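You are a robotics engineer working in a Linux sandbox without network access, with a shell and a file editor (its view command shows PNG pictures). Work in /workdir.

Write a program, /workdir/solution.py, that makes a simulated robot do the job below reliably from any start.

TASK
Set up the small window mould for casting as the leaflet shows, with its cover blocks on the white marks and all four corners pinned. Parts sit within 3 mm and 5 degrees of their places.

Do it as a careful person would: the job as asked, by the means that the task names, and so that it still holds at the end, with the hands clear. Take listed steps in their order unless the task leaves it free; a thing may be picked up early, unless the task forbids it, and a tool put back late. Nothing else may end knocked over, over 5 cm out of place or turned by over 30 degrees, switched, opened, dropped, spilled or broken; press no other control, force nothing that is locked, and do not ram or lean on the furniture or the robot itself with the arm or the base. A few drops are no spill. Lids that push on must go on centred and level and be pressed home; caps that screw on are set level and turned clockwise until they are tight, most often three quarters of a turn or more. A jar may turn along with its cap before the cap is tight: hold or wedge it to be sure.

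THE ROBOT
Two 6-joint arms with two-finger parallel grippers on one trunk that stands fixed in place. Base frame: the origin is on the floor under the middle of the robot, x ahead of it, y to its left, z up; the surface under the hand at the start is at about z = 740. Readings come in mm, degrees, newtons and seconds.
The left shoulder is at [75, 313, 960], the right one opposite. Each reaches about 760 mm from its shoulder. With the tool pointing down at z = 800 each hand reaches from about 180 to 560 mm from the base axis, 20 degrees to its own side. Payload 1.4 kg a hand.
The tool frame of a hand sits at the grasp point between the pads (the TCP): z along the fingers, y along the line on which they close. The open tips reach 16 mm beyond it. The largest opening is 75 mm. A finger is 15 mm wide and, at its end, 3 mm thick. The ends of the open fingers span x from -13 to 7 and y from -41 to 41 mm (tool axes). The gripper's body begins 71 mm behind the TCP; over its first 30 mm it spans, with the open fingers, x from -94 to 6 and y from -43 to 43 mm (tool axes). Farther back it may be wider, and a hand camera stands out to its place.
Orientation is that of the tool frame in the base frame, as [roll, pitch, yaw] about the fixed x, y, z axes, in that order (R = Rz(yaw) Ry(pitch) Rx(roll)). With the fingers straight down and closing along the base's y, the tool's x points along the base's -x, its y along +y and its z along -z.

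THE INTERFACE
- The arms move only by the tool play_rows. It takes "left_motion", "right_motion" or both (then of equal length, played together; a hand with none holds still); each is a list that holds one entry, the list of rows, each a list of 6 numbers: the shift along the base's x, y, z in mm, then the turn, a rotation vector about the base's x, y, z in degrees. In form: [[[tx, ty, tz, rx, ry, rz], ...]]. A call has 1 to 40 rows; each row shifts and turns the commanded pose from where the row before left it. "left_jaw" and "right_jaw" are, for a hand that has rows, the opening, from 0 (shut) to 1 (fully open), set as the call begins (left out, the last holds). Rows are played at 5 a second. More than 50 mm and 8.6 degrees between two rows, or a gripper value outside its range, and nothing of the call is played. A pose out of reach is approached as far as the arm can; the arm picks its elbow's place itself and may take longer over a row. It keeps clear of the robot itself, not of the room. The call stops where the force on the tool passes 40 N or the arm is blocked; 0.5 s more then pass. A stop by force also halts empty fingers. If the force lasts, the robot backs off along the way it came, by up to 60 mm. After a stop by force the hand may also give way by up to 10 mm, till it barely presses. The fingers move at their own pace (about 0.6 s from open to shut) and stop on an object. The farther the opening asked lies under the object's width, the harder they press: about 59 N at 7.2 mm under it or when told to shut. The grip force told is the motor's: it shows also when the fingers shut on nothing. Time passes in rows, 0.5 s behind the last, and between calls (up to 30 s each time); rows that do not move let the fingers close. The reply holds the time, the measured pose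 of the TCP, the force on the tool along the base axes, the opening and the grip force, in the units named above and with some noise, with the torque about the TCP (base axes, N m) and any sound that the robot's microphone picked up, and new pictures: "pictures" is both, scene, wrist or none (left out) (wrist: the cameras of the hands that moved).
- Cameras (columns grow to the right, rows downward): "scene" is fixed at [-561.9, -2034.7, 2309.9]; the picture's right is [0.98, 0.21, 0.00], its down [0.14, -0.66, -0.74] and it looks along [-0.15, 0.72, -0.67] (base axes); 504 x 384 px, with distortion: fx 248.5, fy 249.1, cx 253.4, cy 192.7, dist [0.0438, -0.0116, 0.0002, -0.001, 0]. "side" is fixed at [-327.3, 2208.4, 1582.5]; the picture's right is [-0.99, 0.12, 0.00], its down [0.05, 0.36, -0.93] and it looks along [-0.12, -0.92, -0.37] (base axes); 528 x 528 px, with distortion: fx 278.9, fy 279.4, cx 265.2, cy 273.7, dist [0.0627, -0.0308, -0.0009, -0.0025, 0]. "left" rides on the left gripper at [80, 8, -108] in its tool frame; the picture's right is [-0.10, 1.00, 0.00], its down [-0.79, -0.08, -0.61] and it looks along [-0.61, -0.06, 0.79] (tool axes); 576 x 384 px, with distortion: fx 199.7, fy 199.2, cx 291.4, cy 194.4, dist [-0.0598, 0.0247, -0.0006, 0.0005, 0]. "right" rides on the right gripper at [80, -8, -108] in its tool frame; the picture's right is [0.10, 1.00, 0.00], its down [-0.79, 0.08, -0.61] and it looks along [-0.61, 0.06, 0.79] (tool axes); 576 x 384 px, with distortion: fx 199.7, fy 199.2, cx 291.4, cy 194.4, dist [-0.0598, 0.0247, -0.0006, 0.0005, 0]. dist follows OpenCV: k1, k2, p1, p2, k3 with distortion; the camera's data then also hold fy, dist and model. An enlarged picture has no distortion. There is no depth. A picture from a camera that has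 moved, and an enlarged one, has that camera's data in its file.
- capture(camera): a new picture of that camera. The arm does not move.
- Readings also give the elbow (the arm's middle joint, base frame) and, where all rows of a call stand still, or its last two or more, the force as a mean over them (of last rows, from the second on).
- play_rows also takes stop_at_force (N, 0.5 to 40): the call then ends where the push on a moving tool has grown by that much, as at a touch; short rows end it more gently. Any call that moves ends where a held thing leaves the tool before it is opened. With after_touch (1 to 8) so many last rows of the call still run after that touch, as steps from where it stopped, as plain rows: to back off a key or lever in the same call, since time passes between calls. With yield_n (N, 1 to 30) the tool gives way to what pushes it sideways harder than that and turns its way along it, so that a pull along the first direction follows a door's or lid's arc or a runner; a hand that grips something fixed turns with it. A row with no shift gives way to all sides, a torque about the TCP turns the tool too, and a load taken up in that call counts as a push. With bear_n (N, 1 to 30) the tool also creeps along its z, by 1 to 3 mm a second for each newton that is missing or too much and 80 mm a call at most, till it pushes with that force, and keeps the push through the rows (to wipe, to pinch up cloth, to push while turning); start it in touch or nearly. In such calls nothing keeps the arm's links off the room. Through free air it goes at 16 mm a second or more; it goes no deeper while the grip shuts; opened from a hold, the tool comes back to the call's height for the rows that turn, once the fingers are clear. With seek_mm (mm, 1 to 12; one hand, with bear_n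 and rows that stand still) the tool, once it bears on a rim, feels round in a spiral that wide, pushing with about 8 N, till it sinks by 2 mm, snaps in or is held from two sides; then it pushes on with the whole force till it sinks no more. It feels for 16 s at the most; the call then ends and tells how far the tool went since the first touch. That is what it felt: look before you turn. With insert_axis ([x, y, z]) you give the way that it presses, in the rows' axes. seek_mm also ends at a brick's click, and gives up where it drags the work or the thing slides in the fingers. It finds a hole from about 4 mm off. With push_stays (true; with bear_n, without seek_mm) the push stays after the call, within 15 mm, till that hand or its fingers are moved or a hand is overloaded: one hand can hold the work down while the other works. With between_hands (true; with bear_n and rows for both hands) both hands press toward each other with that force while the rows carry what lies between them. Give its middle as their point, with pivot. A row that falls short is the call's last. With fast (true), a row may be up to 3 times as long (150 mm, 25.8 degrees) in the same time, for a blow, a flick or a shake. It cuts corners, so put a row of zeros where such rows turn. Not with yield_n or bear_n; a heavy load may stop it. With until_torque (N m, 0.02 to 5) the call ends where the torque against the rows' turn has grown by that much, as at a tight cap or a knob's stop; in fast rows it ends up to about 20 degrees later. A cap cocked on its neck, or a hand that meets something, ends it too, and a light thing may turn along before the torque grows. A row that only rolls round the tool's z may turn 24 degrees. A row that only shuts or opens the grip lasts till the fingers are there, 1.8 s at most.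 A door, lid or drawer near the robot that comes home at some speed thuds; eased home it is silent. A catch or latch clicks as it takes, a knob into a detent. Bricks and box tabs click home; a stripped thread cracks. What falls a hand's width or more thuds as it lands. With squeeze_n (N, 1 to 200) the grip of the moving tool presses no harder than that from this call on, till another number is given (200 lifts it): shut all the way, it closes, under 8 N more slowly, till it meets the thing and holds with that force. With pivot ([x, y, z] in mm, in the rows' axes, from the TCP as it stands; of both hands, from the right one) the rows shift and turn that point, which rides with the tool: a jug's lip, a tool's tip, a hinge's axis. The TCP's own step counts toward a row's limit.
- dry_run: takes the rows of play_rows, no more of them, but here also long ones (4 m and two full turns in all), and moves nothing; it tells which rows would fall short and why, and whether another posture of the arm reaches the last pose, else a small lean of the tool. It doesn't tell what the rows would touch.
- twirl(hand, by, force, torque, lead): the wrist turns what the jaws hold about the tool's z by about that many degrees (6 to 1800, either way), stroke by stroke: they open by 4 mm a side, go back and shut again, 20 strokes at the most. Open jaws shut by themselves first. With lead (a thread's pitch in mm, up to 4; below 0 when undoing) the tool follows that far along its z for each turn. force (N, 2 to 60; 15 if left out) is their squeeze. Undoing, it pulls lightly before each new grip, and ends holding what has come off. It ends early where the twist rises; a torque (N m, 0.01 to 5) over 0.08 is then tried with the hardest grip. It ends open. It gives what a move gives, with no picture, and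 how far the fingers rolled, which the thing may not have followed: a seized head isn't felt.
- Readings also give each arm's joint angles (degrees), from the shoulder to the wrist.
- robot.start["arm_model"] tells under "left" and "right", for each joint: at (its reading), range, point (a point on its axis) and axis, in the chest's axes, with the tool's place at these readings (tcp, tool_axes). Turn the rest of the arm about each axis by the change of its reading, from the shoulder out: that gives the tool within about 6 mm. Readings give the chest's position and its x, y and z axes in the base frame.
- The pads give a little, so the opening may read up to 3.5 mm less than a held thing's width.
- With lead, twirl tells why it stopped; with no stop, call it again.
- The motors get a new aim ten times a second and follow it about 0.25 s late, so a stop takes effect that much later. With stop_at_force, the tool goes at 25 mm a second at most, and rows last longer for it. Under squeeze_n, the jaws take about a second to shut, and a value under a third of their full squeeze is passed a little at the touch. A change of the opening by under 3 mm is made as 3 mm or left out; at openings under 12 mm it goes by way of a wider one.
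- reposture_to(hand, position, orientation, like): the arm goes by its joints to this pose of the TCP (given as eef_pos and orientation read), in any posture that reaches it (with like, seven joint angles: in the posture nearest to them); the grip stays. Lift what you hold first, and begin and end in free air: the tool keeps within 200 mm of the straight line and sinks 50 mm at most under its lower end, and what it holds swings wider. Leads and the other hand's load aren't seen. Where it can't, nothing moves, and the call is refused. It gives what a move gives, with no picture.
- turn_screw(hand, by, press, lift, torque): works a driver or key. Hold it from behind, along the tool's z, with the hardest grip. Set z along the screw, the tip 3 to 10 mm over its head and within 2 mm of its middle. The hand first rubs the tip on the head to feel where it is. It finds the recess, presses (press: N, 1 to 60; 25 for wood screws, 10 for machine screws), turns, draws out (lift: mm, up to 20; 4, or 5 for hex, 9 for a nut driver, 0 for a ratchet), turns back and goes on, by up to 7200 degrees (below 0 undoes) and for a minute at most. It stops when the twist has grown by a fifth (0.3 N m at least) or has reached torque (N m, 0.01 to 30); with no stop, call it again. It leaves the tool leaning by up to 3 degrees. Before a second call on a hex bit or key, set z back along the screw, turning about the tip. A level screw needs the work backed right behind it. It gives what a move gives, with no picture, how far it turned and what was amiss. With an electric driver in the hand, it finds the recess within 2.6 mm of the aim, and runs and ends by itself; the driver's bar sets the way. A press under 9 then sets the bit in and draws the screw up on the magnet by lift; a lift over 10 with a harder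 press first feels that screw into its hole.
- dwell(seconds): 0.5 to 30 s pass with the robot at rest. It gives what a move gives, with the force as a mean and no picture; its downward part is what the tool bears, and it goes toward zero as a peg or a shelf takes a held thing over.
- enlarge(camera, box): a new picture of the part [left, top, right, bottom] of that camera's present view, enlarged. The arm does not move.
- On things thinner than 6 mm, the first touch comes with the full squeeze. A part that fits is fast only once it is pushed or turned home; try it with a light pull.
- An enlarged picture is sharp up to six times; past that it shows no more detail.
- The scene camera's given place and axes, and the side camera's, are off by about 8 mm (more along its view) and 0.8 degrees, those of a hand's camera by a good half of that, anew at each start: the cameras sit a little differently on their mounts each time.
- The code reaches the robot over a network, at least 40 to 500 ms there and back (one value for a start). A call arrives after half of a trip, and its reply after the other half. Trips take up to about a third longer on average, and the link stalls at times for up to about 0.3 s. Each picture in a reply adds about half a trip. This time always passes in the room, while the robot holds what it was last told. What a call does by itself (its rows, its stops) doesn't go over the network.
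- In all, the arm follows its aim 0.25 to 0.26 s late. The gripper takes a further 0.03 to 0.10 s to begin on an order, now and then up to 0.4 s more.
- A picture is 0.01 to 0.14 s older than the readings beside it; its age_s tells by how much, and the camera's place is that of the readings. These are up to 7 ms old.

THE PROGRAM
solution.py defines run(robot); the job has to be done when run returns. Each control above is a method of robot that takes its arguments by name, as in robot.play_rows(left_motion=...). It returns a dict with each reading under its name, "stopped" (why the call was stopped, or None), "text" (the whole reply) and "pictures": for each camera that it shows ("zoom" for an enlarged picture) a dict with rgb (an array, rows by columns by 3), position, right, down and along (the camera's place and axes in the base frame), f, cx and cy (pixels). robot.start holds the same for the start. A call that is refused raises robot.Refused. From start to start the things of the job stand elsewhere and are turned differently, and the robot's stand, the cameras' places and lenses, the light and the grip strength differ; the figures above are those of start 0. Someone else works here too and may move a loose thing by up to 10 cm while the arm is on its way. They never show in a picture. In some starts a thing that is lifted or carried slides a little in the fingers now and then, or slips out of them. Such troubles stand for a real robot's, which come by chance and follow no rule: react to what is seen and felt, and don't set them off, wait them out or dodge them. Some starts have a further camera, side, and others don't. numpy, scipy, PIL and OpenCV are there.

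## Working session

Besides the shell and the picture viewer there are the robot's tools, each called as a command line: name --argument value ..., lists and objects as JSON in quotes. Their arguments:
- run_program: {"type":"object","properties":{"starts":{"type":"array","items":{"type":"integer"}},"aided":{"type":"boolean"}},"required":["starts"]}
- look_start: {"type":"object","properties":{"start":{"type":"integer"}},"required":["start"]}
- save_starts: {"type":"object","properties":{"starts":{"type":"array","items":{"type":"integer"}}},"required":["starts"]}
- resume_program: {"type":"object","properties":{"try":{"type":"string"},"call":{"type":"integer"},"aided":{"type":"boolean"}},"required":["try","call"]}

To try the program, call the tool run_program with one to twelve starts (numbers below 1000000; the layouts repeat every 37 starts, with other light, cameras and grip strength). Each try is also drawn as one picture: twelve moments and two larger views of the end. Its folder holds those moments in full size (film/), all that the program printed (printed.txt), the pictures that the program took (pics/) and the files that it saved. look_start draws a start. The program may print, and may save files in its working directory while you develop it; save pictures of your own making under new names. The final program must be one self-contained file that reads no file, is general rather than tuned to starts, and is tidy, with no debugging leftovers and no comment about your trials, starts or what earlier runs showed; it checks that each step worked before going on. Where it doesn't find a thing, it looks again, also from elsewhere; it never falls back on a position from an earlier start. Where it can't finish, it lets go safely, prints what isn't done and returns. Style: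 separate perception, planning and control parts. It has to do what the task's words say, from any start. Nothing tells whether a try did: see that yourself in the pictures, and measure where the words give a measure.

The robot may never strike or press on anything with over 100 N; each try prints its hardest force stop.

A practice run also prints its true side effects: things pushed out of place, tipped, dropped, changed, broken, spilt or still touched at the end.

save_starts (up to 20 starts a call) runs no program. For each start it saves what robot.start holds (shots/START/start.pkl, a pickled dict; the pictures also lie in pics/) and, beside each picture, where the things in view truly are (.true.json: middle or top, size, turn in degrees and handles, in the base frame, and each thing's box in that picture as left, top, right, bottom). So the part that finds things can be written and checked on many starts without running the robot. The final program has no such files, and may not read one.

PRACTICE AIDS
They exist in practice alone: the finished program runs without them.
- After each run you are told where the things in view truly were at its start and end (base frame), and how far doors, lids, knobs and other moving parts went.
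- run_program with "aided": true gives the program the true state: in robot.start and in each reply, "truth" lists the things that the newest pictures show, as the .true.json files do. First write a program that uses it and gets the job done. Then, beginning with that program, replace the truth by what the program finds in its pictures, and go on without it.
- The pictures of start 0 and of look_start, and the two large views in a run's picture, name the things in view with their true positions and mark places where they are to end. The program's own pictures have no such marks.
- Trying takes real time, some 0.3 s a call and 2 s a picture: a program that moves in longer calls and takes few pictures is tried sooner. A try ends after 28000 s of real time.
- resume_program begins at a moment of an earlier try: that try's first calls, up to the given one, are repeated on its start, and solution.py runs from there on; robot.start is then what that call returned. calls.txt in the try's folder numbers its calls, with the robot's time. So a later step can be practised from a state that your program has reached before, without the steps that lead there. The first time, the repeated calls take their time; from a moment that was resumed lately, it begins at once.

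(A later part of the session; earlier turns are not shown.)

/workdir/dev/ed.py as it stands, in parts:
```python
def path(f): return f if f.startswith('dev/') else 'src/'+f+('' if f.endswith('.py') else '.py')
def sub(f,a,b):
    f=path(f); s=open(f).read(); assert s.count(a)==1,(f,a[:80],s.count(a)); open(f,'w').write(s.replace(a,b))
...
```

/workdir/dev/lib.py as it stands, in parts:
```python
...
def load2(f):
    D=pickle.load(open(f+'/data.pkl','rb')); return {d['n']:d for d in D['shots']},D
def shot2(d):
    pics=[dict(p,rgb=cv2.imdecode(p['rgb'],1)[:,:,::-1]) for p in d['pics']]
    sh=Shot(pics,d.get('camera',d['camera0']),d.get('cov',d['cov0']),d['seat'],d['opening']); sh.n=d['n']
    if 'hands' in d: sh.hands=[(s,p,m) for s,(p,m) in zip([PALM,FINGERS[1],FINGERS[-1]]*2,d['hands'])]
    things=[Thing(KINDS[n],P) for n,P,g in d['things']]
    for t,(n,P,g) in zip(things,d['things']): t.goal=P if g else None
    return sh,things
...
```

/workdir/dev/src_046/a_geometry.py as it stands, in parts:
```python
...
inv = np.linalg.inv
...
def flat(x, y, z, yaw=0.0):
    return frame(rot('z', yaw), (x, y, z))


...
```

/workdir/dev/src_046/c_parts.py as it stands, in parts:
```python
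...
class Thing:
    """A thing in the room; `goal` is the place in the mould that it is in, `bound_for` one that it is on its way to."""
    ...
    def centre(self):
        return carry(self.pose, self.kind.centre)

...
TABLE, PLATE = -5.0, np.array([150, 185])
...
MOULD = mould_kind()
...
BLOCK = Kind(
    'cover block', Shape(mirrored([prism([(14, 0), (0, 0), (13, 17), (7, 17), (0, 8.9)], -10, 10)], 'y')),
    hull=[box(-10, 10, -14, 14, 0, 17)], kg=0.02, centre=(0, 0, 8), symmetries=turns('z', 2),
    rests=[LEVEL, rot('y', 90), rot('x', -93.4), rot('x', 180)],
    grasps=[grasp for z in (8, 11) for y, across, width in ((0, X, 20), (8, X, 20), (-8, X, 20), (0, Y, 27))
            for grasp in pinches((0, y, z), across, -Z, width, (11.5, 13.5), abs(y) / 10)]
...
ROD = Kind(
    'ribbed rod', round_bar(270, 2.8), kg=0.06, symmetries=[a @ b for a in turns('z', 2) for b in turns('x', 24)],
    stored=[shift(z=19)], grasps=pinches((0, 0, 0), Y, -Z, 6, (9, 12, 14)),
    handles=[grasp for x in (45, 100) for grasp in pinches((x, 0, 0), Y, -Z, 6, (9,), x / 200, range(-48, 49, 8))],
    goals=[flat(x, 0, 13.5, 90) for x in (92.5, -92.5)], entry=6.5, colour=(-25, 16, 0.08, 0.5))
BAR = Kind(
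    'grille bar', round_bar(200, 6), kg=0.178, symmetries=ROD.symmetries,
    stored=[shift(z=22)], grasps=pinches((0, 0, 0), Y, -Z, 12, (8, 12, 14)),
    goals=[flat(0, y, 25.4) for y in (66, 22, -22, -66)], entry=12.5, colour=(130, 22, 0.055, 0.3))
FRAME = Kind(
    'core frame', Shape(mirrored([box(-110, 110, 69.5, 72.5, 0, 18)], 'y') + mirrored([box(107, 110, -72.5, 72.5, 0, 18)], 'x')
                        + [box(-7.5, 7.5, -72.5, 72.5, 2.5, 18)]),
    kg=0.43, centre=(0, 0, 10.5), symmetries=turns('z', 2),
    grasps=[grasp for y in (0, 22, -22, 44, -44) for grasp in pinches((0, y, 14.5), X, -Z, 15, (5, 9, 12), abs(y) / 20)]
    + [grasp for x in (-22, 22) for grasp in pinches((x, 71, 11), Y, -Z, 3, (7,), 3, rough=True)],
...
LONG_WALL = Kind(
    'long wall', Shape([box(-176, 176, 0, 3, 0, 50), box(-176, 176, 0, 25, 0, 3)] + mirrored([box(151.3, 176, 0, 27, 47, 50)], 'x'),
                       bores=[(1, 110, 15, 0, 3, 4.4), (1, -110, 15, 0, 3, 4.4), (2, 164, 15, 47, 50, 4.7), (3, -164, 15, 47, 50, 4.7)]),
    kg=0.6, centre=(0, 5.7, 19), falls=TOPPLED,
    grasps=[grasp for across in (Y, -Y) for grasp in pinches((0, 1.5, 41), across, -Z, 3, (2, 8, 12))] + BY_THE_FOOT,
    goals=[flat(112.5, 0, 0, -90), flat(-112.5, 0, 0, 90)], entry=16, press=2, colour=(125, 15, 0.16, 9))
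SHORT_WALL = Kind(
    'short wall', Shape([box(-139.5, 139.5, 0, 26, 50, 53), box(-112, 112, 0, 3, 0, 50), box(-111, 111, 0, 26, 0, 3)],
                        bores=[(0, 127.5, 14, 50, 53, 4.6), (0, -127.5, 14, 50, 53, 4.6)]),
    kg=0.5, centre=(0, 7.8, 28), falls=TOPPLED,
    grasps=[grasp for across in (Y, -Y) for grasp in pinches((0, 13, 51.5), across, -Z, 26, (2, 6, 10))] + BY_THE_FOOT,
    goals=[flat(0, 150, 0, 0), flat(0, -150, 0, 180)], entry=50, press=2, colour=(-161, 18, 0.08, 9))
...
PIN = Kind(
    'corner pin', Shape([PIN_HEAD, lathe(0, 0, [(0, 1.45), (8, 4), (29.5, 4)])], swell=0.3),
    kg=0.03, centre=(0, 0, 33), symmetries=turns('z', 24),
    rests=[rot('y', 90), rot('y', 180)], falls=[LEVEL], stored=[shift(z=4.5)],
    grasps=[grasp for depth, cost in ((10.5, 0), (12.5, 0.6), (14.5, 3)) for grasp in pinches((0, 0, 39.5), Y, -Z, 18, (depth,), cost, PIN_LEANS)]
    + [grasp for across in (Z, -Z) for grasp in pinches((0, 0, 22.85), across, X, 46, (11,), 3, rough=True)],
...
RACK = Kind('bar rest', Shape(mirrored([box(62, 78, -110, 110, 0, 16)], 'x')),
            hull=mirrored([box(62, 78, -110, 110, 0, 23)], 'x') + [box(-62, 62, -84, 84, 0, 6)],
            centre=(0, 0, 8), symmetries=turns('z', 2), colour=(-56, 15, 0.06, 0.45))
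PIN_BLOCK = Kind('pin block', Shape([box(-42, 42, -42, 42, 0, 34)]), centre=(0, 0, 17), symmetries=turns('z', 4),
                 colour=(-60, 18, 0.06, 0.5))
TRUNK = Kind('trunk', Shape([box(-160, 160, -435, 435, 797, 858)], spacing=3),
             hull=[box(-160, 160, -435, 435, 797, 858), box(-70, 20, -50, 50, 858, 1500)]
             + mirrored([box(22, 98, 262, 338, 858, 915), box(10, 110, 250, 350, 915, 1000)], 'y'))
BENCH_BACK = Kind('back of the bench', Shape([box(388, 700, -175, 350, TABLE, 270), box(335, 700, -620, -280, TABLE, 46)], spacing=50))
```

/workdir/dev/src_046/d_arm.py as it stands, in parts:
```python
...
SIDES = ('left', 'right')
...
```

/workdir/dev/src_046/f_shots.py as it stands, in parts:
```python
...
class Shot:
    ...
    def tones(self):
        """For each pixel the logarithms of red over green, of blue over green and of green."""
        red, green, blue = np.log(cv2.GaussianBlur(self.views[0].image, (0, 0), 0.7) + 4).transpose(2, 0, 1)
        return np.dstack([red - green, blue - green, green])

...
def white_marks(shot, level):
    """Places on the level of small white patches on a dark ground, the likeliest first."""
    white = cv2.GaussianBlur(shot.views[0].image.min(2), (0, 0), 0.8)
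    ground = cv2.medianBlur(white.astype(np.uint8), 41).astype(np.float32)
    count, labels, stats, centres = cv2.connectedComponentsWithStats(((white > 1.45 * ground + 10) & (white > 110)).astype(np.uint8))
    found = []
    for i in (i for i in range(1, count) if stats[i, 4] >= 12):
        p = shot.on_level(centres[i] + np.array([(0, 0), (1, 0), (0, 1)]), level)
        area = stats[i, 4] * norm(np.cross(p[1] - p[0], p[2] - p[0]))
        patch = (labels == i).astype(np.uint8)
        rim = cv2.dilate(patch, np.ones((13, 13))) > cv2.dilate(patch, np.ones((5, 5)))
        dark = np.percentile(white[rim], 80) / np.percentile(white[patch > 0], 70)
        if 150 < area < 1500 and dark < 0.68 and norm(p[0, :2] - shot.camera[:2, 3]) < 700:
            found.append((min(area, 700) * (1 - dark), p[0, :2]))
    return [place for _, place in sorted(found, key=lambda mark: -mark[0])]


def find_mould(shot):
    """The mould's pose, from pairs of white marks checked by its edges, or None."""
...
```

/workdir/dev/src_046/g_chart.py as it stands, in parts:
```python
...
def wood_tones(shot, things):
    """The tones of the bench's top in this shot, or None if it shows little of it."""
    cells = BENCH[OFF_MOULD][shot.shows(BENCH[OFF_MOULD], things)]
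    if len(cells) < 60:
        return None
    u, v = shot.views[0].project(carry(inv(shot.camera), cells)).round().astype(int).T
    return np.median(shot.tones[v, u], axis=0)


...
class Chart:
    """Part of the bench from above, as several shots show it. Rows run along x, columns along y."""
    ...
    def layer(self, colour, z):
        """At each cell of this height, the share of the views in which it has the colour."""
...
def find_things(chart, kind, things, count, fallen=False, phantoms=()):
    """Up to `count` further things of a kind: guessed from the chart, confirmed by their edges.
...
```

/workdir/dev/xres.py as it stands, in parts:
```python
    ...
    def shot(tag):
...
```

View /workdir/pics/mont.png

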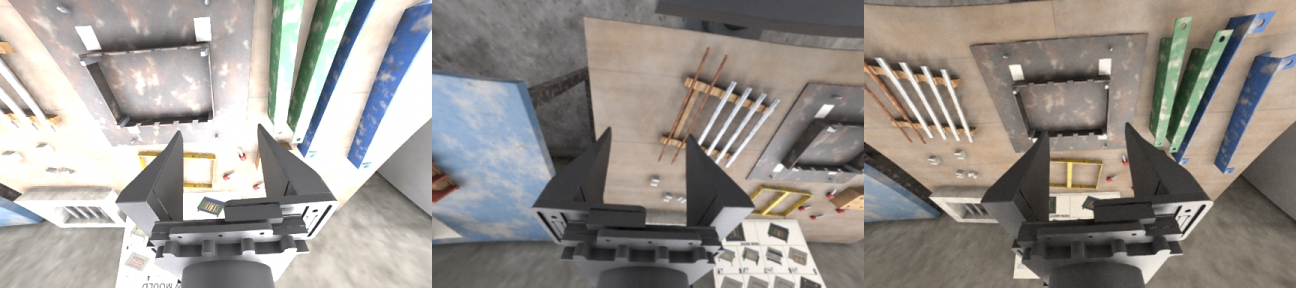

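```bash
cd /workdir && export OMP_NUM_THREADS=1 && cat > dev/ee.py <<'E'
from ed import *
sub('f_shots.py',"""    count, labels, stats, centres = cv2.connectedComponentsWithStats(((white > 1.45 * ground + 10) & (white > 110)).astype(np.uint8))
""","""    least = np.clip(1.45 * ground + 10, 110, (ground + 255) / 2 + 10)
    count, labels, stats, centres = cv2.connectedComponentsWithStats((white > least).astype(np.uint8))
""")
sub('f_shots.py',"""        dark = np.percentile(white[rim], 80) / np.percentile(white[patch > 0], 70)
""","""        bright = np.percentile(white[patch > 0], 70)
        dark = np.percentile(white[rim], 80) / (bright if bright < 250 else 310)
""")
sub('g_chart.py','''    """The tones of the bench's top in this shot, or None if it shows little of it."""''','''    """The tones of the bench's top in this shot, where it is not overexposed; None if the shot shows little of it."""''')
sub('g_chart.py',"""    return np.median(shot.tones[v, u], axis=0)
""","""    peaks = shot.views[0].image[v, u].max(1)
    return np.median(shot.tones[v, u][peaks <= max(np.percentile(peaks, 25), 250)], axis=0)
""")
E
python dev/ee.py && cat > dev/q2.py <<'E'
import sys; sys.path.insert(0,'dev')
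from lib import *
S,D=load2('runs/046_start25'); shots=[]
for n,d in S.items():
    sh,things=shot2(d); p=find_mould(sh); print(n,len(white_marks(sh,0)),p is not None and p[:3,3])
    if p is not None:
        sh.camera=inv(p)@sh.camera; sh.cov=np.eye(6)*.1; shots.append(sh)
trunk=Thing(TRUNK,flat(-380,-50,-745)); things=[trunk,Thing(MOULD,np.eye(4)),Thing(BENCH_BACK,np.eye(4))]
W=[wood_tones(s,things) for s in shots]; print(np.array([w for w in W if w is not None]))
for s in shots: s.wood=np.median([w for w in W if w is not None],0)
ch=Chart(shots,things)
for kind in (LONG_WALL, SHORT_WALL, FRAME, PIN_BLOCK, RACK, BAR, ROD, PIN, BLOCK):
    F=find_things(ch,kind,things,max(len(kind.goals),1)); things+=F; print(kind.name,[(t.centre[:2].round(),np.round(t.dev,2)) for t in F])
print(ch.layer(None,TABLE).mean())
cv2.imwrite('pics/mont.png',(ch.layer(None,TABLE)*255).astype(np.uint8))
for r in ('046_start20','046_start27','046_start15','044_start11'):
    S,D=load2('runs/'+r)
    for side in SIDES:
        d=[d for d in S.values() if d['side']==side][0]; sh,_=shot2(dict(d,camera=d['camera0'])); print(r,side,len(white_marks(sh,0)),find_mould(sh) is not None,end='; ')
E
python dev/q2.py
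```

```text
7 3 [-17.62  49.33  -5.27]
9 4 False
11 2 [-22.24  51.6   -4.66]
13 7 [-24.91  48.85  -4.07]
15 2 False
17 2 [-27.27  50.58  -3.68]
19 2 [-21.09  49.14  -5.96]
21 4 [-29.38  60.71  -0.26]
[[ 0.08 -0.09  5.26]
 [ 0.09 -0.08  5.35]
 [ 0.08 -0.08  5.31]
 [ 0.09 -0.08  5.28]
 [ 0.1  -0.11  5.28]
 [ 0.09 -0.09  5.32]]
long wall []
short wall []
core frame [(array([260., -16.]), array([0.9 , 0.32]))]
pin block [(array([209., 264.]), array([0.84, 0.27]))]
bar rest [(array([ -35., -365.]), array([0.7 , 0.32]))]
grille bar [(array([ -39., -386.]), array([0.95, 0.78])), (array([ -19., -272.]), array([0.96, 0.72])), (array([ -29., -309.]), array([0.95, 0.67])), (array([ -39., -347.]), array([0.91, 0.66]))]
ribbed rod [(array([ -51., -457.]), array([0.89, 0.58])), (array([ -53., -416.]), array([0.83, 0.66]))]
corner pin [(array([203., 179.]), array([0.96, 0.71])), (array([290., 135.]), array([0.81, 0.79])), (array([360., 241.]), array([0.8 , 0.73])), (array([291., 302.]), array([0.76, 0.8 ]))]
cover block [(array([ -93., -392.]), array([0.67, 0.59]))]
0.1976597
046_start20 left 3 True; 046_start20 right 4 True; 046_start27 left 6 True; 046_start27 right 10 True; 046_start15 left 6 True; 046_start15 right 6 True; 044_start11 left 4 True; 044_start11 right 8 True; 
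```

```bash
cd /workdir && cat src/j_control.py && sed -n '/^MOVE 1453/,/^MOVE 1511/p' runs/046_start32/log.txt | cut -c1-200
```

```text
# ============================================================================ control: one hand

class Trouble(Exception):
    """A step did not go as planned."""


class Hand:
    """Moves one arm and takes its pictures. Poses are true ones in the world; q are joint readings.

    The joints stick, so slow moves carry a dither that is just strong enough to free them.
    """

    DITHER, DITHER_PER_TORQUE = np.array([0.55, 0.35, -0.62, 0.46, 0.5, 0.38]), np.array([0, 0.095, 0, 0, 0, 0])
    STIFFNESS = np.array([1.4, 1.4, 1.4, 0.17, 0.17, 0.17])
    FULL_OPENING = 75.0

    def __init__(self, robot, side):
        self.robot, self.side = robot, side
        self.held, self.grip, self.held_width, self.nudge, self.wood = None, None, 0.0, np.eye(4), []
        self._read(robot.start)
        self.model = ArmModel(side, inv(self.reading) @ camera_pose(robot.start['pictures'][side]))
        self.aim, self.bias, self.adrift, self.halts = self.reading, np.zeros(6), True, 0

    def _read(self, reply):
        turn = Rotation.from_euler('xyz', reply[self.side + '_orientation'], degrees=True)
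        self.reading = frame(turn.as_matrix(), reply[self.side + '_eef_pos'])
        self.q, self.opening = backward(self.side, self.reading), reply[self.side + '_opening']
        self.posture = [float(angle) for angle in reply[self.side + '_joint angles']]
        self._place_held()
        return reply

    def _call(self, control, **arguments):
        try:
            return self._read(getattr(self.robot, control)(**arguments))
        except self.robot.Refused as refusal:
            self.aim, self.adrift = self.reading, True
            raise Trouble(f'the {self.side} arm refused: {refusal}') from None

    def _place_held(self):
        if self.held:
            self.held.pose = self.tool @ self.grip

    @property
    def weight(self):
        return 9.81 * self.held.kind.kg if self.held else 0.0

    def load(self, q, push=0.0):
        """The joint torques from what is held, while it or else the fingertips bear down on something with `push` N."""
        force = self.weight - np.asarray(push, float)[..., None]
        if not force.any():
            return np.zeros(q.shape)
        place = FLANGE @ sided(self.side, self.grip @ shift(*self.held.kind.centre) if self.held else shift(z=15))
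        return force * gravity_torques(q, [(5, 1 / 9.81, place[:3, 3])])

    def tools(self, q, push=0.0):
        """Tool poses for joint readings; nudge is what the last picture added to the arm's model."""
        return self.nudge @ self.model.tool(q, self.load(q, push))

    @property
    def tool(self):
        return self.tools(self.q)

    def believe(self, camera):
        """Takes the camera to be at this pose, for as long as the hand stays near."""
        self.nudge = camera @ inv(self.tool @ self.model.seat) @ self.nudge
        self._place_held()

    def joints(self, poses, push=0.0):
        poses = inv(self.nudge) @ poses
        qs = self.model.joints(poses)
        load = self.load(qs, push)
        return self.model.joints(poses, load) if load.any() else qs

    def reaches(self, poses, spare=0.5):
        return np.asarray(self.model.slack(self.joints(poses)) > spare)

    def within_reach(self, poses):
        """The poses, drawn in by a few mm where the arm falls short of them."""
        for _ in range(4):
            short = ~self.reaches(poses)
            if not short.any():
                return poses
            poses = moved(poses, short[..., None] * unit(self.model.shoulder_place - poses[..., :3, 3]))
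        raise Trouble(f'a pose is out of the {self.side} arm\'s reach')

    def _play(self, aims):
        """Sends the arm through joint aims, one row each, or several where a step is too long for a row."""
        rows = []
        for pose in forward(self.side, aims):
            for part in way(self.aim, pose, pace=34) if norm(step(self.aim, pose) * (1, 1, 1, 6, 6, 6)) > 48 else [pose]:
                row = step(self.aim, part).round(1)
                self.aim = stepped(self.aim, row)
                rows.append(row.tolist())
        for first in range(0, len(rows), 40):
            reply = self._call('play_rows', **{self.side + '_motion': [rows[first:first + 40]]})
            stopped = reply['stopped'] or ('out of reach' in reply['text'] and 'it does not get any farther')
            if stopped or (self.held and not self.still_holds()):
                self.aim, self.bias, self.adrift = self.reading, np.zeros(6), True
                raise Trouble(f'the {self.side} arm stopped: ' + (stopped or 'its fingers are empty'))

    def _aims(self, qs, push=0.0):
        return qs + self.bias - self.load(qs, push) / self.STIFFNESS

    def _dithered(self, aims, strength, rest):
        """The aims, with `rest` more rows at the last, shaken by a dither that dies away at the end."""
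        aims = np.vstack([aims, np.tile(aims[-1], (rest, 1))])
        strength = np.r_[strength * np.ones(len(aims) - rest), np.linspace(1.2, 0.8, rest - 2), 0.45, 0]
        torques = np.abs(gravity_torques(aims, LINK_MASSES) + self.load(aims))
        beat = (-1.0) ** np.arange(len(aims)) * strength
        return aims + beat[:, None] * (self.DITHER + self.DITHER_PER_TORQUE * torques)

    def resync(self):
        """Gives the arm, in free air, an absolute pose to hold, so that later rows add up from a known place."""
        aim = forward(self.side, self._aims(self.q))
        place, turn = aim[:3, 3].round(1), Rotation.from_matrix(aim[:3, :3]).as_euler('xyz', degrees=True).round(1)
        self._call('reposture_to', hand=self.side, position=place.tolist(), orientation=turn.tolist(), like=self.posture)
        self.aim, self.adrift, self.halts = frame(Rotation.from_euler('xyz', turn, degrees=True).as_matrix(), place), False, 0

    def travel(self, qs, gaps, rest=3):
        """Follows a route, the slower the less room there is."""
        aims = np.vstack([backward(self.side, self.aim), self._aims(qs[1:])])
        sizes = stride(forward(self.side, aims), aims) + 1e-3
        pace = np.interp(np.minimum(gaps[1:], gaps[:-1]), (8, 15, 25), (4, 8, 22 if self.held else 32))
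        way = np.cumsum(sizes) - sizes / 2
        pace = np.minimum(pace, 7 + 0.4 * np.minimum(way, sizes.sum() - way))
        pace = (pace + 0.4 * np.abs(way[:, None] - way)).min(1)
        clock = np.r_[0, np.cumsum(sizes / pace)]
        ticks = np.linspace(0, clock[-1], int(clock[-1]) + 2)[1:]
        rows = np.stack([np.interp(ticks, clock, column) for column in aims.T], 1)
        self._play(self._dithered(rows, np.interp(np.interp(ticks, clock[1:], pace), (8, 12), (1.1, 0)), rest))

    def glide(self, poses, push=0.0, rest=8, dither=1.2):
        """A slow move with one row for each pose."""
        qs = self.joints(self.within_reach(poses), push)
        self._play(self._dithered(self._aims(qs, push), dither, rest))

    def settle(self, pose, tolerance=0.9, tries=5):
        """Comes to rest at a pose close by, in free air. Returns what is left of the way there."""
        pose = self.within_reach(pose)
        for attempt in range(tries):
            self.glide(pose[None], rest=13)
            self.bias = np.clip(self.bias + (self.joints(pose) - self.q) * (0.8 if attempt == 0 else 0.5), -1.5, 1.5)
            miss = step(self.tool, pose)
            if norm(miss[:3] * (1, 1, 0.6)) < tolerance and norm(miss[3:]) < tolerance / 2:
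                break
        return miss

    def _stand_still(self, **options):
        return self._call('play_rows', **{self.side + '_motion': [[[0.0] * 6] * 2]}, **options)

    def set_jaw(self, width, squeeze=200):
        self._stand_still(squeeze_n=squeeze, **{self.side + '_jaw': min(width / self.FULL_OPENING, 1.0)})

    def close_on(self, thing, grasp):
        """Shuts the fingers. Tells whether they stand as they would on the thing, which then counts as held."""
        self.set_jaw(0, thing.kind.squeeze)
        if max(grasp.width * (0.55 if grasp.rough else 1) - 3.8, 1.0) < self.opening < grasp.width + 1.5 + 3 * grasp.rough:
            self.held, self.grip, self.held_width = thing, inv(grasp.tool), self.opening
            self._place_held()
        return self.held is not None

    def still_holds(self):
        return self.opening > 0.4 * self.held_width

    def shoot(self, focus=()):
        """A Shot from here, with an enlarged picture of each group of points in focus."""
        pictures = [self._stand_still(pictures='wrist')['pictures'][self.side]]
        camera, view = self.tool @ self.model.seat, View(pictures[0])
        size = np.array([view.width, view.height])
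        for points in focus:
            local = carry(inv(camera), points)
            pixels = view.project(local[view.shows(local)])
            if len(pixels):
                half = size / 2 * max(((np.ptp(pixels, axis=0) + 30) / size).max(), 0.22)
                middle = np.clip((pixels.min(0) + pixels.max(0)) / 2, half, size - half)
                if half[0] < 0.36 * size[0]:
                    corners = np.r_[middle - half, middle + half].round().astype(int).tolist()
                    pictures.append(self.robot.enlarge(camera=self.side, box=corners)['pictures']['zoom'])
        return Shot(pictures, camera, self.model.camera_spread(self.q), self.model.seat, self.opening)
MOVE 1453 corner pin left risk11.9 [110. 219.] lean34 -> [-128. -164.] lean56 goal grip[ 4.9  0.  16.1] askew0
    settle 1456 x1 [ 0.   1.4  0.8  0.  -0.   0.1]
    look 1458 l fix[-0.4  0.4 -0.2  0.1  0.  -0.1]
      measure n259 sup0.81 sc79 d[ 0.1  0.2 -0.1 -0.6 -0.  -0.6] sig[0.1 0.1 0.3] cam[ 0. -0.  0.] err[-190.1   16.5   -0.1] yaw-74 tilt91
    settle 1459 x1 [-0.  -0.2 -1.3  0.2 -0.  -0. ]
    settle 1463 x3 [ 0.2  0.5  0.8  0.  -0.  -0. ]
  picked 1465 opening 16.4
    settle 1468 x1 [-1.4 -0.4  0.5 -0.2  0.1 -0.1]
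    look 1470 l fix[-0.7  0.5 -0.7  0.1  0.2 -0.1]
      measure n170 sup0.95 sc69 d[-0.1  0.6  0.1  1.9  0.9  0. ] sig[0.2 0.9 0.1] cam[-0.  0.  0.] err[-0.7  1.   1.6] yaw45 tilt1
    settle 1471 x1 [ 0.4 -0.4  0.2  0.1 -0.1 -0.1]
    settle 1472 x1 [-0.2  0.2 -0.7  0.   0.1  0. ]
  lower 1476 False [-0.4  0.7  1.5 -0.2  0.1 -0.2]
STOP 1478 stopped in row 16 (left hand): the arm was blocked; the commanded pose is now the measured one
the left arm stopped: stopped in row 16 (left hand): the arm was blocked; the commanded pose is now the measured one
RECOVER 1478 [('corner pin', True, 16.4), (None, False, 30.4)]
    settle 1483 x1 [ 1.  -0.1  1.5 -0.1 -0.3  0.1]
    look 1484 l fix[-0.5 -1.2 -0.1 -0.1  0.1 -0. ]
    settle 1487 x3 [-0.3  0.3  0.1 -0.1  0.2 -0.1]
  lower 1490 True [ 0.8  1.2 -0.3  0.1 -0.1  0. ]
    look 1495 l fix[ 0.1  0.1  0.3  0.  -0.1  0. ]
      measure n196 sup0.90 sc68 d[ 2.2  2.  -2.  -2.5  3.9 -2.4] sig[1.1 0.7 1.6] cam[-0.  0.  0.] err[-188.3   18.2   -1.8] yaw43 tilt91
    look 1498 l fix[-0.2  0.1  0.4  0.1 -0.  -0.1]
      measure n221 sup0.81 sc64 d[-2.4 -0.7  2.3  0.3  0.7  2.2] sig[0.1 0.5 0.6] cam[ 0.  -0.1 -0.1] err[-0.3  0.5  0.5] yaw25 tilt91
  IDENT 1498 corner pin at [109. 220.   4.] z-axis [-0.  1. -0.] err[-0.3  0.3 -0.1] yaw25 tilt91
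STATE 1498 cpu 862
    look 1502 r fix[ 0.6  0.5 -0.6  0.1 -0.1  0. ]
      measure n252 sup0.88 sc89 d[ 0.1 -0.1  0.  -0.   0.  -0. ] sig[0.1 0.1 0.3] cam[-0.  0. -0.] err[-0.4  0.3  0.6] yaw-0 tilt0
REVIEW 1502 cover block True [ 0.1 -0.7  0.1] [0.8 0.6]
    look 1507 l fix[ 0.9  0.9  1.2  0.1 -0.3 -0. ]
      measure n434 sup0.89 sc-1 d[-0.  0. -0. -0. -0.  0.] sig[0.  1.2 0.3] cam[ 0. -0.  0.] err[ 0.5 -0.3  0.5] yaw0 tilt0
    look 1511 l fix[ 1.7 -0.5  1.2  0.  -0.5 -0.2]
      measure n409 sup0.86 sc-1 d[ 0.  -0.4  0.1  0.   0.  -0. ] sig[0.  0.5 0.3] cam[-0. -0.  0.] err[ 0.5 -0.7  0.6] yaw0 tilt0
REVIEW 1511 ribbed rod True [0.  0.3 0.1] [0.3 0. ]
MOVE 1511 corner pin left risk13.4 [109. 220.] lean34 -> [-128. -164.] lean56 goal grip[ 4.9  0.  16.1] askew0
```

```bash
cd /workdir && export OMP_NUM_THREADS=1 && B=1 python dev/s.py 046 27 15 1 20 24 19 | grep -v 'REVIEW.*True' | cut -c1-150; grep -n "^PIN\b\|^PIN =" -A6 src/c_parts.py
```

```text
== start1
102 block l4.4 [-23 -6]6>[92 100]6 OFF[2.3 -0.4 0] [2.3 0.2] err[-0.2 -0.4 0.5]
  a cover block is off its place
207 block r11.7 [248 -461]48>[-9 -0]48 stage OFF[0.3 -3.1 0] [3.1 0.3] err[-0.1 0.4 0.5]
   IDENT 266 cover block at [252 -298 3] z-axis [0 0 1] err[-0.5 -0.8 0.5] yaw0 tilt0
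270 rod r7.8 [52 -416]19>[267 -404]44 RAKE cover block [252 -298] by [-87 13]
   IDENT 306 ribbed rod at [52 -416 16] z-axis [0 -0.3 1] err[-0.5 -0.7 1.8] yaw0 tilt0
   stock cover block [((177.0), (-292.0), (0.88), (0.87))] FALLEN
   IDENT 320 cover block at [178 -291 3] z-axis [-0 0 1] err[-0 -0.1 0.5] yaw-0 tilt0
323 block r10.6 [179 -292]30>[-1 7]30 stage F[4.2 0.5 3.7] OFF[3.8 0.7 0.1] [3.8 1.2] err[0.1 -0.2 0.6]
385 rod r21.5 [52 -416]6>[0 -22]16 stage F[1.1 1.2 3.7] ok
   IDENT 415 corner pin at [314 235 4] z-axis [1 0.2 -0] err[116.2 -7.9 -18.1] yaw-14 tilt0
419 rod l17.1 [-1 -21]36>[242 312]39 RAKE corner pin [314 235] by [-58 -97]
   IDENT 459 ribbed rod at [-0 -21 22] z-axis [-0 0 1] err[-1.2 -0.4 -0.7] yaw-0 tilt23
   stock corner pin [((336.0), (169.0), (0.92), (0.89))] FALLEN
   IDENT 474 corner pin at [333 168 4] z-axis [0.9 0.4 -0] err[136 -77 -18.1] yaw-12 tilt0
   IDENT 480 corner pin at [345 357 4] z-axis [0 1 -0] err[156.9 105.6 -18.1] yaw39 tilt0
484 rod l15.0 [-0 -22]18>[326 279]68 RAKE corner pin [333 168] by [-127 -41] F[-0.7 -0.4 3.7]
   IDENT 524 ribbed rod at [0 -22 22] z-axis [-0 0.3 1] err[-0.9 0.3 -0.7] yaw-0 tilt23
   stock corner pin [((211.0), (147.0), (0.97), (0.88))] FALLEN
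   IDENT 539 corner pin at [210 148 4] z-axis [1 0.2 -0] err[12.4 -95 -18.1] yaw-39 tilt0
   IDENT 545 corner pin at [345 358 4] z-axis [0 1 -0] err[0.2 0.5 -0.1] yaw-59 tilt91
549 rod l14.9 [-0 -22]19>[324 257]55 RAKE corner pin [345 358] by [-131 72]
   IDENT 589 ribbed rod at [0 -22 22] z-axis [-0 0 1] err[-0.8 -0.4 -0.7] yaw-0 tilt23
   stock corner pin [((253.0), (367.0), (0.82), (0.79))] FALLEN
   IDENT 604 corner pin at [251 368 4] z-axis [0.2 1 -0] err[60.9 116.7 -18.1] yaw76 tilt0
646 rod r6.6 [47 -377]48>[92 0]48 OFF[0.6 18.8 -0] [18.8 0.1] err[0.1 19.8 0.5]
  a ribbed rod is off its place
752 bar r3.9 [32 -264]6>[0 22]16 OFF[-10 -0.6 -0] [10 0] err[1 0.4 0.4]
  a grille bar is off its place
869 frame l13.8 [266 -17]42>[266 -17]42 DRAG to [256 -5] turn -1
   IDENT 891 core frame at [255 -6 5] z-axis [-0 -0 1] err[0.8 0.5 -0.8] yaw0 tilt0
896 frame l8.9 [255 -8]42>[0 0]42
  the left arm stopped: stopped in row 8 (left hand): the held thing left the tool; the commanded pose is now the measured one
   stock core frame [((210.0), (-19.0), (0.93), (0.59))] FALLEN
   IDENT 925 core frame at [210 -19 9] z-axis [0 0 1] err[-0.8 0.5 0.1] yaw0 tilt2
1027 long l3.3 [64 485]6>[-118 0]6 F[2.2 -1.8 14.2] ok
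1137 short l3.2 [5 281]0>[0 158]0 OFF[1.6 -1.3 -1.2] [2.2 1.1] err[0.6 -0.4 -1.8]
  a short wall is off its place
1312 pin l15.0 [210 148]31>[-67 259]28 stage OFF[1.1 3.8 0.2] [2.4 0.9] err[-316.7 -105 0.1]
1334 pin l6.2 [-66 263]29>[-128 164]62
  a corner pin is not where it was
   stock corner pin [((-127.0), (164.0), (0.99), (0.61))] FALLEN
   IDENT 1380 corner pin at [-127 163 54] z-axis [0 0 1] err[-255.7 327.3 -1.7] yaw31 tilt0
1380 pin l19.7 [251 368]30>[133 253]0 stage
  a corner pin is not where it was
   stock corner pin [((271.0), (363.0), (0.75), (0.9))] FALLEN
   IDENT 1410 corner pin at [269 364 4] z-axis [0.2 1 -0] err[-0.2 -0.2 -0.1] yaw-70 tilt91
  calls 1492 t 4897.1 cpu 699 placed 19
== start15
105 block l4.4 [-11 6]6>[92 100]6
  the left arm stopped: stopped in row 14 (left hand): the held thing left the tool; the commanded pose is now the measured one
   stock cover block [((94.0), (101.0), (0.9), (0.55))] FALLEN
   IDENT 132 cover block at [94 101 8] z-axis [0 -0 1] err[0.3 0.4 0.5] yaw1 tilt0
  REVIEW 132 cover block False [1.8 1.4 0] [2.3 0.5]
163 block r10.8 [234 -242]36>[-9 1]36 stage OFF[-1.7 1.4 0] [2.2 0.1] err[-0.5 0.1 0.5]
242 block r4.7 [-19 -8]18>[92 -100]18 F[-0.2 0.8 4.2] OFF[2.5 -1.1 0] [2.7 0.3] err[-0 -0.1 0.5]
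  a cover block is off its place
336 block r13.1 [314 -228]54>[-16 0]54 stage OFF[4.8 -0.1 -0] [4.8 0.5] err[-0.4 0.1 0.5]
   IDENT 392 corner pin at [315 153 4] z-axis [-1 0.1 -0] err[-17.2 -143.9 -0.1] yaw-52 tilt91
396 rod l35.6 [-46 -448]46>[263 49]44 RAKE corner pin [315 153] by [-41 42]
   IDENT 429 ribbed rod at [-47 -447 14] z-axis [0.1 0.7 0.7] err[-1.4 0.3 -0.4] yaw-0 tilt0
   stock corner pin [((319.0), (194.0), (0.96), (0.88))] FALLEN
   IDENT 444 corner pin at [320 194 4] z-axis [-1 -0.1 -0] err[-12 -100.8 -0.1] yaw65 tilt91
   IDENT 450 corner pin at [319 194 4] z-axis [-1 -0.1 -0] err[0.8 -0.7 -0.1] yaw-7 tilt91
454 rod l25.8 [-48 -449]55>[242 279]51 RAKE corner pin [319 194] by [-50 -82] F[1.3 -1.2 5.6]
   IDENT 496 ribbed rod at [-44 -447 14] z-axis [0.1 0.7 0.7] err[0.8 0.2 0.1] yaw0 tilt0
   stock corner pin [((318.0), (133.0), (0.96), (0.87))] FALLEN
   IDENT 511 corner pin at [318 132 4] z-axis [-1 0 -0] err[-0.5 -0.4 -0.1] yaw69 tilt91
   IDENT 517 corner pin at [319 132 4] z-axis [-1 0 -0] err[0.2 -0.6 -0.1] yaw-38 tilt91
525 rod l12.3 [-40 -411]47>[340 248]57 RAKE corner pin [319 132] by [-130 -29]
  the left hand finds no free way
   IDENT 554 ribbed rod at [-40 -410 15] z-axis [0.1 0.7 0.7] err[-0.6 0.3 1.4] yaw0 tilt0
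   stock corner pin [((318.0), (133.0), (0.91), (0.89))] FALLEN
   IDENT 569 corner pin at [319 132 4] z-axis [-1 0.1 -0] err[0.1 -0.4 -0.1] yaw-85 tilt91
   IDENT 575 corner pin at [319 132 4] z-axis [-1 0 -0] err[0.1 -0.7 -0.1] yaw-38 tilt91
579 rod l15.0 [-37 -412]50>[339 250]52 RAKE corner pin [319 132] by [-140 -31]
   IDENT 621 ribbed rod at [-37 -409 16] z-axis [0.1 0.5 0.9] err[0 1.4 1.5] yaw0 tilt0
   stock corner pin [((313.0), (106.0), (0.95), (0.86))] FALLEN
   IDENT 636 corner pin at [314 107 4] z-axis [-1 0.1 -0] err[-2.2 0.3 -0.1] yaw75 tilt91
   IDENT 704 corner pin at [315 107 4] z-axis [-1 0.1 -0] err[-17.3 -190.8 -0.1] yaw55 tilt91
708 rod l14.8 [-1 -21]6>[362 213]68 RAKE corner pin [315 107] by [-116 2]
   IDENT 743 ribbed rod at [-0 -20 22] z-axis [-0 -0 1] err[-0.4 -0.1 -0.7] yaw-0 tilt23
   stock corner pin [((236.0), (95.0), (0.88), (0.88))] FALLEN
   IDENT 757 corner pin at [236 95 4] z-axis [-1 0.1 -0] err[-95.4 -201.4 -0.1] yaw-70 tilt91
   IDENT 763 corner pin at [329 298 4] z-axis [-1 0.1 -0] err[-3.1 0.8 -0.1] yaw76 tilt91
767 rod l28.4 [-30 22]42>[291 179]42 RAKE corner pin [329 298] by [-54 41]
   IDENT 802 ribbed rod at [-29 24 22] z-axis [0 -0 1] err[-0.2 -0.1 -0.6] yaw-0 tilt0
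   stock corner pin [((334.0), (332.0), (0.96), (0.86))] FALLEN
   IDENT 816 corner pin at [333 332 4] z-axis [-1 0.1 -0] err[-1.5 -1 -0.1] yaw54 tilt91
   IDENT 822 corner pin at [336 332 4] z-axis [-1 0.1 -0] err[0.9 -0.4 -0.1] yaw20 tilt91
826 rod l26.4 [-1 -20]17>[364 231]63 RAKE corner pin [336 332] by [-74 14]
   IDENT 865 ribbed rod at [0 -19 22] z-axis [-0 0.3 1] err[-0.9 -0.2 -0.5] yaw0 tilt23
   stock corner pin [((302.0), (333.0), (0.91), (0.92))] FALLEN
   IDENT 879 corner pin at [302 333 4] z-axis [-1 0.2 -0] err[0.1 -0.6 -0.1] yaw60 tilt91
   IDENT 885 corner pin at [301 333 4] z-axis [-1 0.2 -0] err[-0.9 -0.4 -0.1] yaw-37 tilt91
889 rod l24.5 [-29 24]42>[254 228]39 RAKE corner pin [301 333] by [-61 60]
   IDENT 923 ribbed rod at [-28 24 23] z-axis [-0 -0 1] err[-0.3 0 -0.5] yaw0 tilt0
   stock corner pin [((307.0), (377.0), (0.92), (0.88))] FALLEN
   IDENT 937 corner pin at [306 378 4] z-axis [-1 0 -0] err[1.1 -0.5 -0.1] yaw74 tilt91
   IDENT 943 corner pin at [305 378 4] z-axis [-1 0 -0] err[0.2 0.1 -0.1] yaw88 tilt91
947 rod l16.4 [0 -19]17>[343 266]62 RAKE corner pin [305 378] by [-71 5]
   IDENT 985 ribbed rod at [-0 -20 23] z-axis [0 0.2 1] err[-0.2 -0.1 -0.4] yaw-0 tilt23
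   stock corner pin [((254.0), (442.0), (0.88), (0.86))] FALLEN
   IDENT 999 corner pin at [255 443 4] z-axis [-0.8 -0.6 -0] err[0.3 0.6 -0.1] yaw-63 tilt91
1004 rod r12.6 [-28 24]30>[-167 -33]0 stage OFF[2.2 1.7 0.1] [2 0.1] err[-0.3 -0.1 -0.1]
1255 long l8.4 [65 344]24>[-186 210]24 stage OFF[2.1 0.7 0.2] [2.2 0.6] err[-0.8 0.5 0.2]
1284 long l3.3 [-184 211]6>[-118 0]6 F[1.5 -0.7 4.8] ok
1454 pin l15.2 [254 443]50>[118 233]50 stage OFF[1.5 2.6 0.5] [2.7 0.9] err[-0.6 -0.6 0.5]
  a corner pin is not where it was
   stock corner pin [((235.0), (127.0), (0.87), (0.92))] FALLEN
   IDENT 1528 corner pin at [234 128 4] z-axis [-1 -0.1 -0] err[-0.9 0.8 -0.1] yaw88 tilt91
1528 pin l15.8* [173 170]21>[12 255]6 stage
   IDENT 1555 corner pin at [13 248 4] z-axis [-1 0 -0] err[0.4 0.7 -0.1] yaw0 tilt91
   CHECK 1555 off [1 -7.1 0] [7.1 0.6]
1659 pin l18.1 [258 161]47>[-63 396]45 stage OFF[0.4 -3.5 -0.1] [2.1 1.4] err[0.4 -0.1 -0.1]
  calls 1720 t 5641.4 cpu 919 placed 19
== start19
100 block l4.4 [-18 -45]6>[92 100]6 F[2.1 -1.2 3.7]
  a cover block has slid too far in the fingers
   IDENT 153 cover block at [3 133 8] z-axis [-0 0 1] err[0.1 -0.1 0.5] yaw-1 tilt0
   IDENT 287 corner pin at [334 305 4] z-axis [-0.4 -0.9 -0] err[109.9 150.3 -0.1] yaw16 tilt91
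291 rod l18.1 [-25 -414]50>[280 201]53 RAKE corner pin [334 305] by [-121 105]
   IDENT 333 ribbed rod at [-23 -416 14] z-axis [-0 0.7 0.7] err[0.6 -0.7 0.5] yaw-0 tilt0
   stock corner pin [((233.0), (329.0), (0.82), (0.87))] FALLEN
   IDENT 348 corner pin at [234 330 4] z-axis [-0 -1 -0] err[86.8 119 -0.1] yaw69 tilt91
729 pin l7.6 [145 232]46>[128 164]44 OFF[1.7 0.2 -2.2] [2.1 0.2] err[-98.8 0.2 40.2]
765 pin l13.3 [79 420]10>[111 223]10 stage F[2.3 0.2 4.1] OFF[-2.1 -4.9 -0.1] [4.5 2.1] err[1 0.8 0.1]
829 pin l15.5 [232 174]25>[-44 381]20 stage F[1.1 0.9 3.3] ok
  calls 955 t 3249.7 cpu 364 placed 19
== start20
250 block r12.0 [330 -162]48>[0 -33]48 stage OFF[2 2.9 0.2] [3.5 0.3]
281 block r5.5 [2 -30]6>[-92 -100]6 OFF[-2.4 -0.4 -0] [2.4 0.2]
  a cover block is off its place
346 rod l4.7 [1 -437]32>[92 0]12 OFF[0.1 2.5 0] [2.5 0.3]
  a ribbed rod is off its place
458 bar l3.9 [-0 -245]0>[0 -66]0 OFF[2.1 -0.3 0] [2.1 0.3]
  a grille bar is off its place
579 bar r3.9 [-0 -361]0>[0 -22]15 OFF[2.5 -0.3 -0] [2.5 0.1]
  a grille bar is off its place
668 long l9.1 [3 354]12>[198 -102]12 stage F[0.5 -1.6 5.4] ok
929 pin l13.1 [244 351]15>[43 213]0 stage OFF[-2.7 0.5 0.1] [2.4 1.2]
993 pin l15.9 [357 279]42>[157 -250]40 stage F[1.6 -2.7 2.1] OFF[3.6 -3.2 0.2] [4 1.9]
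  calls 1053 t 3432.2 cpu 324 placed 19
== start24
134 block r11.2 [180 -173]24>[-1 -11]24 stage OFF[3.1 -0.3 0.2] [3.1 0.7] err[0.3 -0.3 0.7]
196 block r10.9 [276 -196]48>[7 -5]48 stage F[0.6 1.4 3.8] ok
   IDENT 258 cover block at [340 -247 3] z-axis [-0 -0 1] err[-0.8 -0.1 0.5] yaw0 tilt0
262 rod r7.7 [15 -393]0>[304 -140]46 RAKE cover block [340 -247] by [-134 -85]
   IDENT 298 ribbed rod at [17 -392 14] z-axis [0 -0 1] err[-1.1 -0.3 -0.3] yaw0 tilt0
   stock cover block [((218.0), (-322.0), (0.77), (0.87))] FALLEN
   IDENT 312 cover block at [218 -323 3] z-axis [-0 -0 1] err[-0 -0.7 0.5] yaw-1 tilt0
312 block r7.0 [218 -323]12>[-92 100]12 OFF[2.3 0.3 0] [2.3 0.2] err[-0.2 0.3 0.5]
  a cover block is off its place
453 bar l3.9 [-3 -242]15>[0 -66]0 OFF[-2.3 -0.6 0] [2.3 0] err[0.7 -0.6 0.4]
  a grille bar is off its place
646 long l3.3 [-36 420]0>[-118 0]0 F[3 -2.4 15] ok
694 long l3.3 [126 451]12>[118 0]12 F[3.5 -1.3 17] ok
888 pin l12.6 [182 174]0>[102 265]0 stage OFF[2.3 -0.6 0.1] [2 1.8] err[-0.6 -0.4 0.3]
  calls 1035 t 3176.3 cpu 373 placed 19
== start27
147 block r10.0 [197 -271]18>[1 -10]18 stage OFF[1.3 2.6 0.1] [2.9 0.4] err[0.1 0.6 0.6]
228 block r4.8 [23 -0]6>[-92 100]6 F[0.6 2.2 3.6] ok
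284 rod l6.3 [-103 -413]45>[92 0]0
  a ribbed rod is not where it was
   stock ribbed rod [((-56.0), (-423.0), (0.92), (0.65))] FALLEN
   IDENT 312 ribbed rod at [-103 -416 15] z-axis [-0 0 1] err[-0.1 -0.4 1.4] yaw0 tilt0
317 rod l7.3 [-104 -414]45>[92 0]0 OFF[0.5 2.5 0] [2.5 0.1] err[0 -0.5 0.5]
  a ribbed rod is off its place
348 rod r5.0 [93 2]24>[92 0]24 OFF[-0.9 2.8 -0] [2.8 0.1] err[-0.4 -0.2 0.5]
  a ribbed rod is off its place
  REVIEW 410 cover block False [-0.9 -2.8 -0] [2.9 1.1]
570 bar l3.9 [-75 -227]16>[0 22]6 F[1.4 -0.9 4.3] F[1.1 -0.8 4.4] ok
730 long l8.8 [-15 369]36>[182 2]36 stage
  the left arm stopped: stopped in row 17 (left hand): the held thing left the tool; the commanded pose is now the measured one
   stock long wall [((90.0), (146.0), (0.88), (0.44))] FALLEN
   IDENT 757 long wall at [91 146 33] z-axis [-0.5 -0.8 -0.3] err[-0.4 0.8 0] yaw0 tilt105
  REVIEW 771 cover block False [-3 -4.9 0] [5.7 2]
849 bar l11.3 [1 22]6>[171 197]6 stage OFF[-1.8 -1.7 -0.7] [2 0.4] err[0.3 0.7 -0.7]
995 rod l16.7 [91 0]18>[210 123]18 stage F[2.8 -0.2 3.9] OFF[3.5 -1.8 0] [3.6 0.6] err[-2.1 -1.4 -3.2]
1052 rod l7.3 [215 123]18>[92 0]18
  the left arm stopped: stopped in row 15 (left hand): the held thing left the tool; the commanded pose is now the measured one
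   stock ribbed rod [((213.0), (122.0), (0.95), (0.37))] FALLEN
   IDENT 1079 ribbed rod at [213 122 0] z-axis [0 -0 1] err[0.6 0.4 -0.5] yaw-0 tilt45
1153 bar l4.7 [170 195]6>[0 22]6 OFF[-3.9 -0 0] [3.9 0.3] err[0.1 -0 0.4]
  a grille bar is off its place
1180 bar r3.9 [-4 21]6>[0 22]6 OFF[2.2 -0.5 -0] [2.3 0] err[0.2 -0.5 0.4]
  a grille bar is off its place
1421 short l8.6 [-47 230]0>[135 363]0 stage F[3.3 1.9 7.9] OFF[3.9 1.7 0.4] [4.3 0.3] err[-0 0.4 -0.1]
1450 short l3.4 [139 365]24>[-0 -158]24 F[2.2 -0.2 4.3] OFF[0.5 -3.6 -1.2] [3.7 0.2] err[0.5 -0.6 -1.7]
  a short wall is off its place
1569 pin l14.6 [311 372]45>[33 416]45 stage OFF[-3.7 -1.2 0.2] [3.9 1.5] err[-1.1 -0.1 0.3]
1750 pin l16.2 [324 174]30>[-14 342]0 stage F[1 0.5 3] ok
  calls 1813 t 5494.6 cpu 784 placed 19
145:PIN = Kind(
146-    'corner pin', Shape([PIN_HEAD, lathe(0, 0, [(0, 1.45), (8, 4), (29.5, 4)])], swell=0.3),
147-    kg=0.03, centre=(0, 0, 33), symmetries=turns('z', 24),
148-    rests=[rot('y', 90), rot('y', 180)], falls=[LEVEL], stored=[shift(z=4.5)],
149-    grasps=[grasp for depth, cost in ((10.5, 0), (12.5, 0.6), (14.5, 3)) for grasp in pinches((0, 0, 39.5), Y, -Z, 18, (depth,), cost, PIN_LEANS)]
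150-    + [grasp for across in (Z, -Z) for grasp in pinches((0, 0, 22.85), across, X, 46, (11,), 3, rough=True)],
151-    goals=[flat(x, y, 23.5) for x in (127.5, -127.5) for y in (164, -164)], entry=29.5, press=7, squeeze=40,
```

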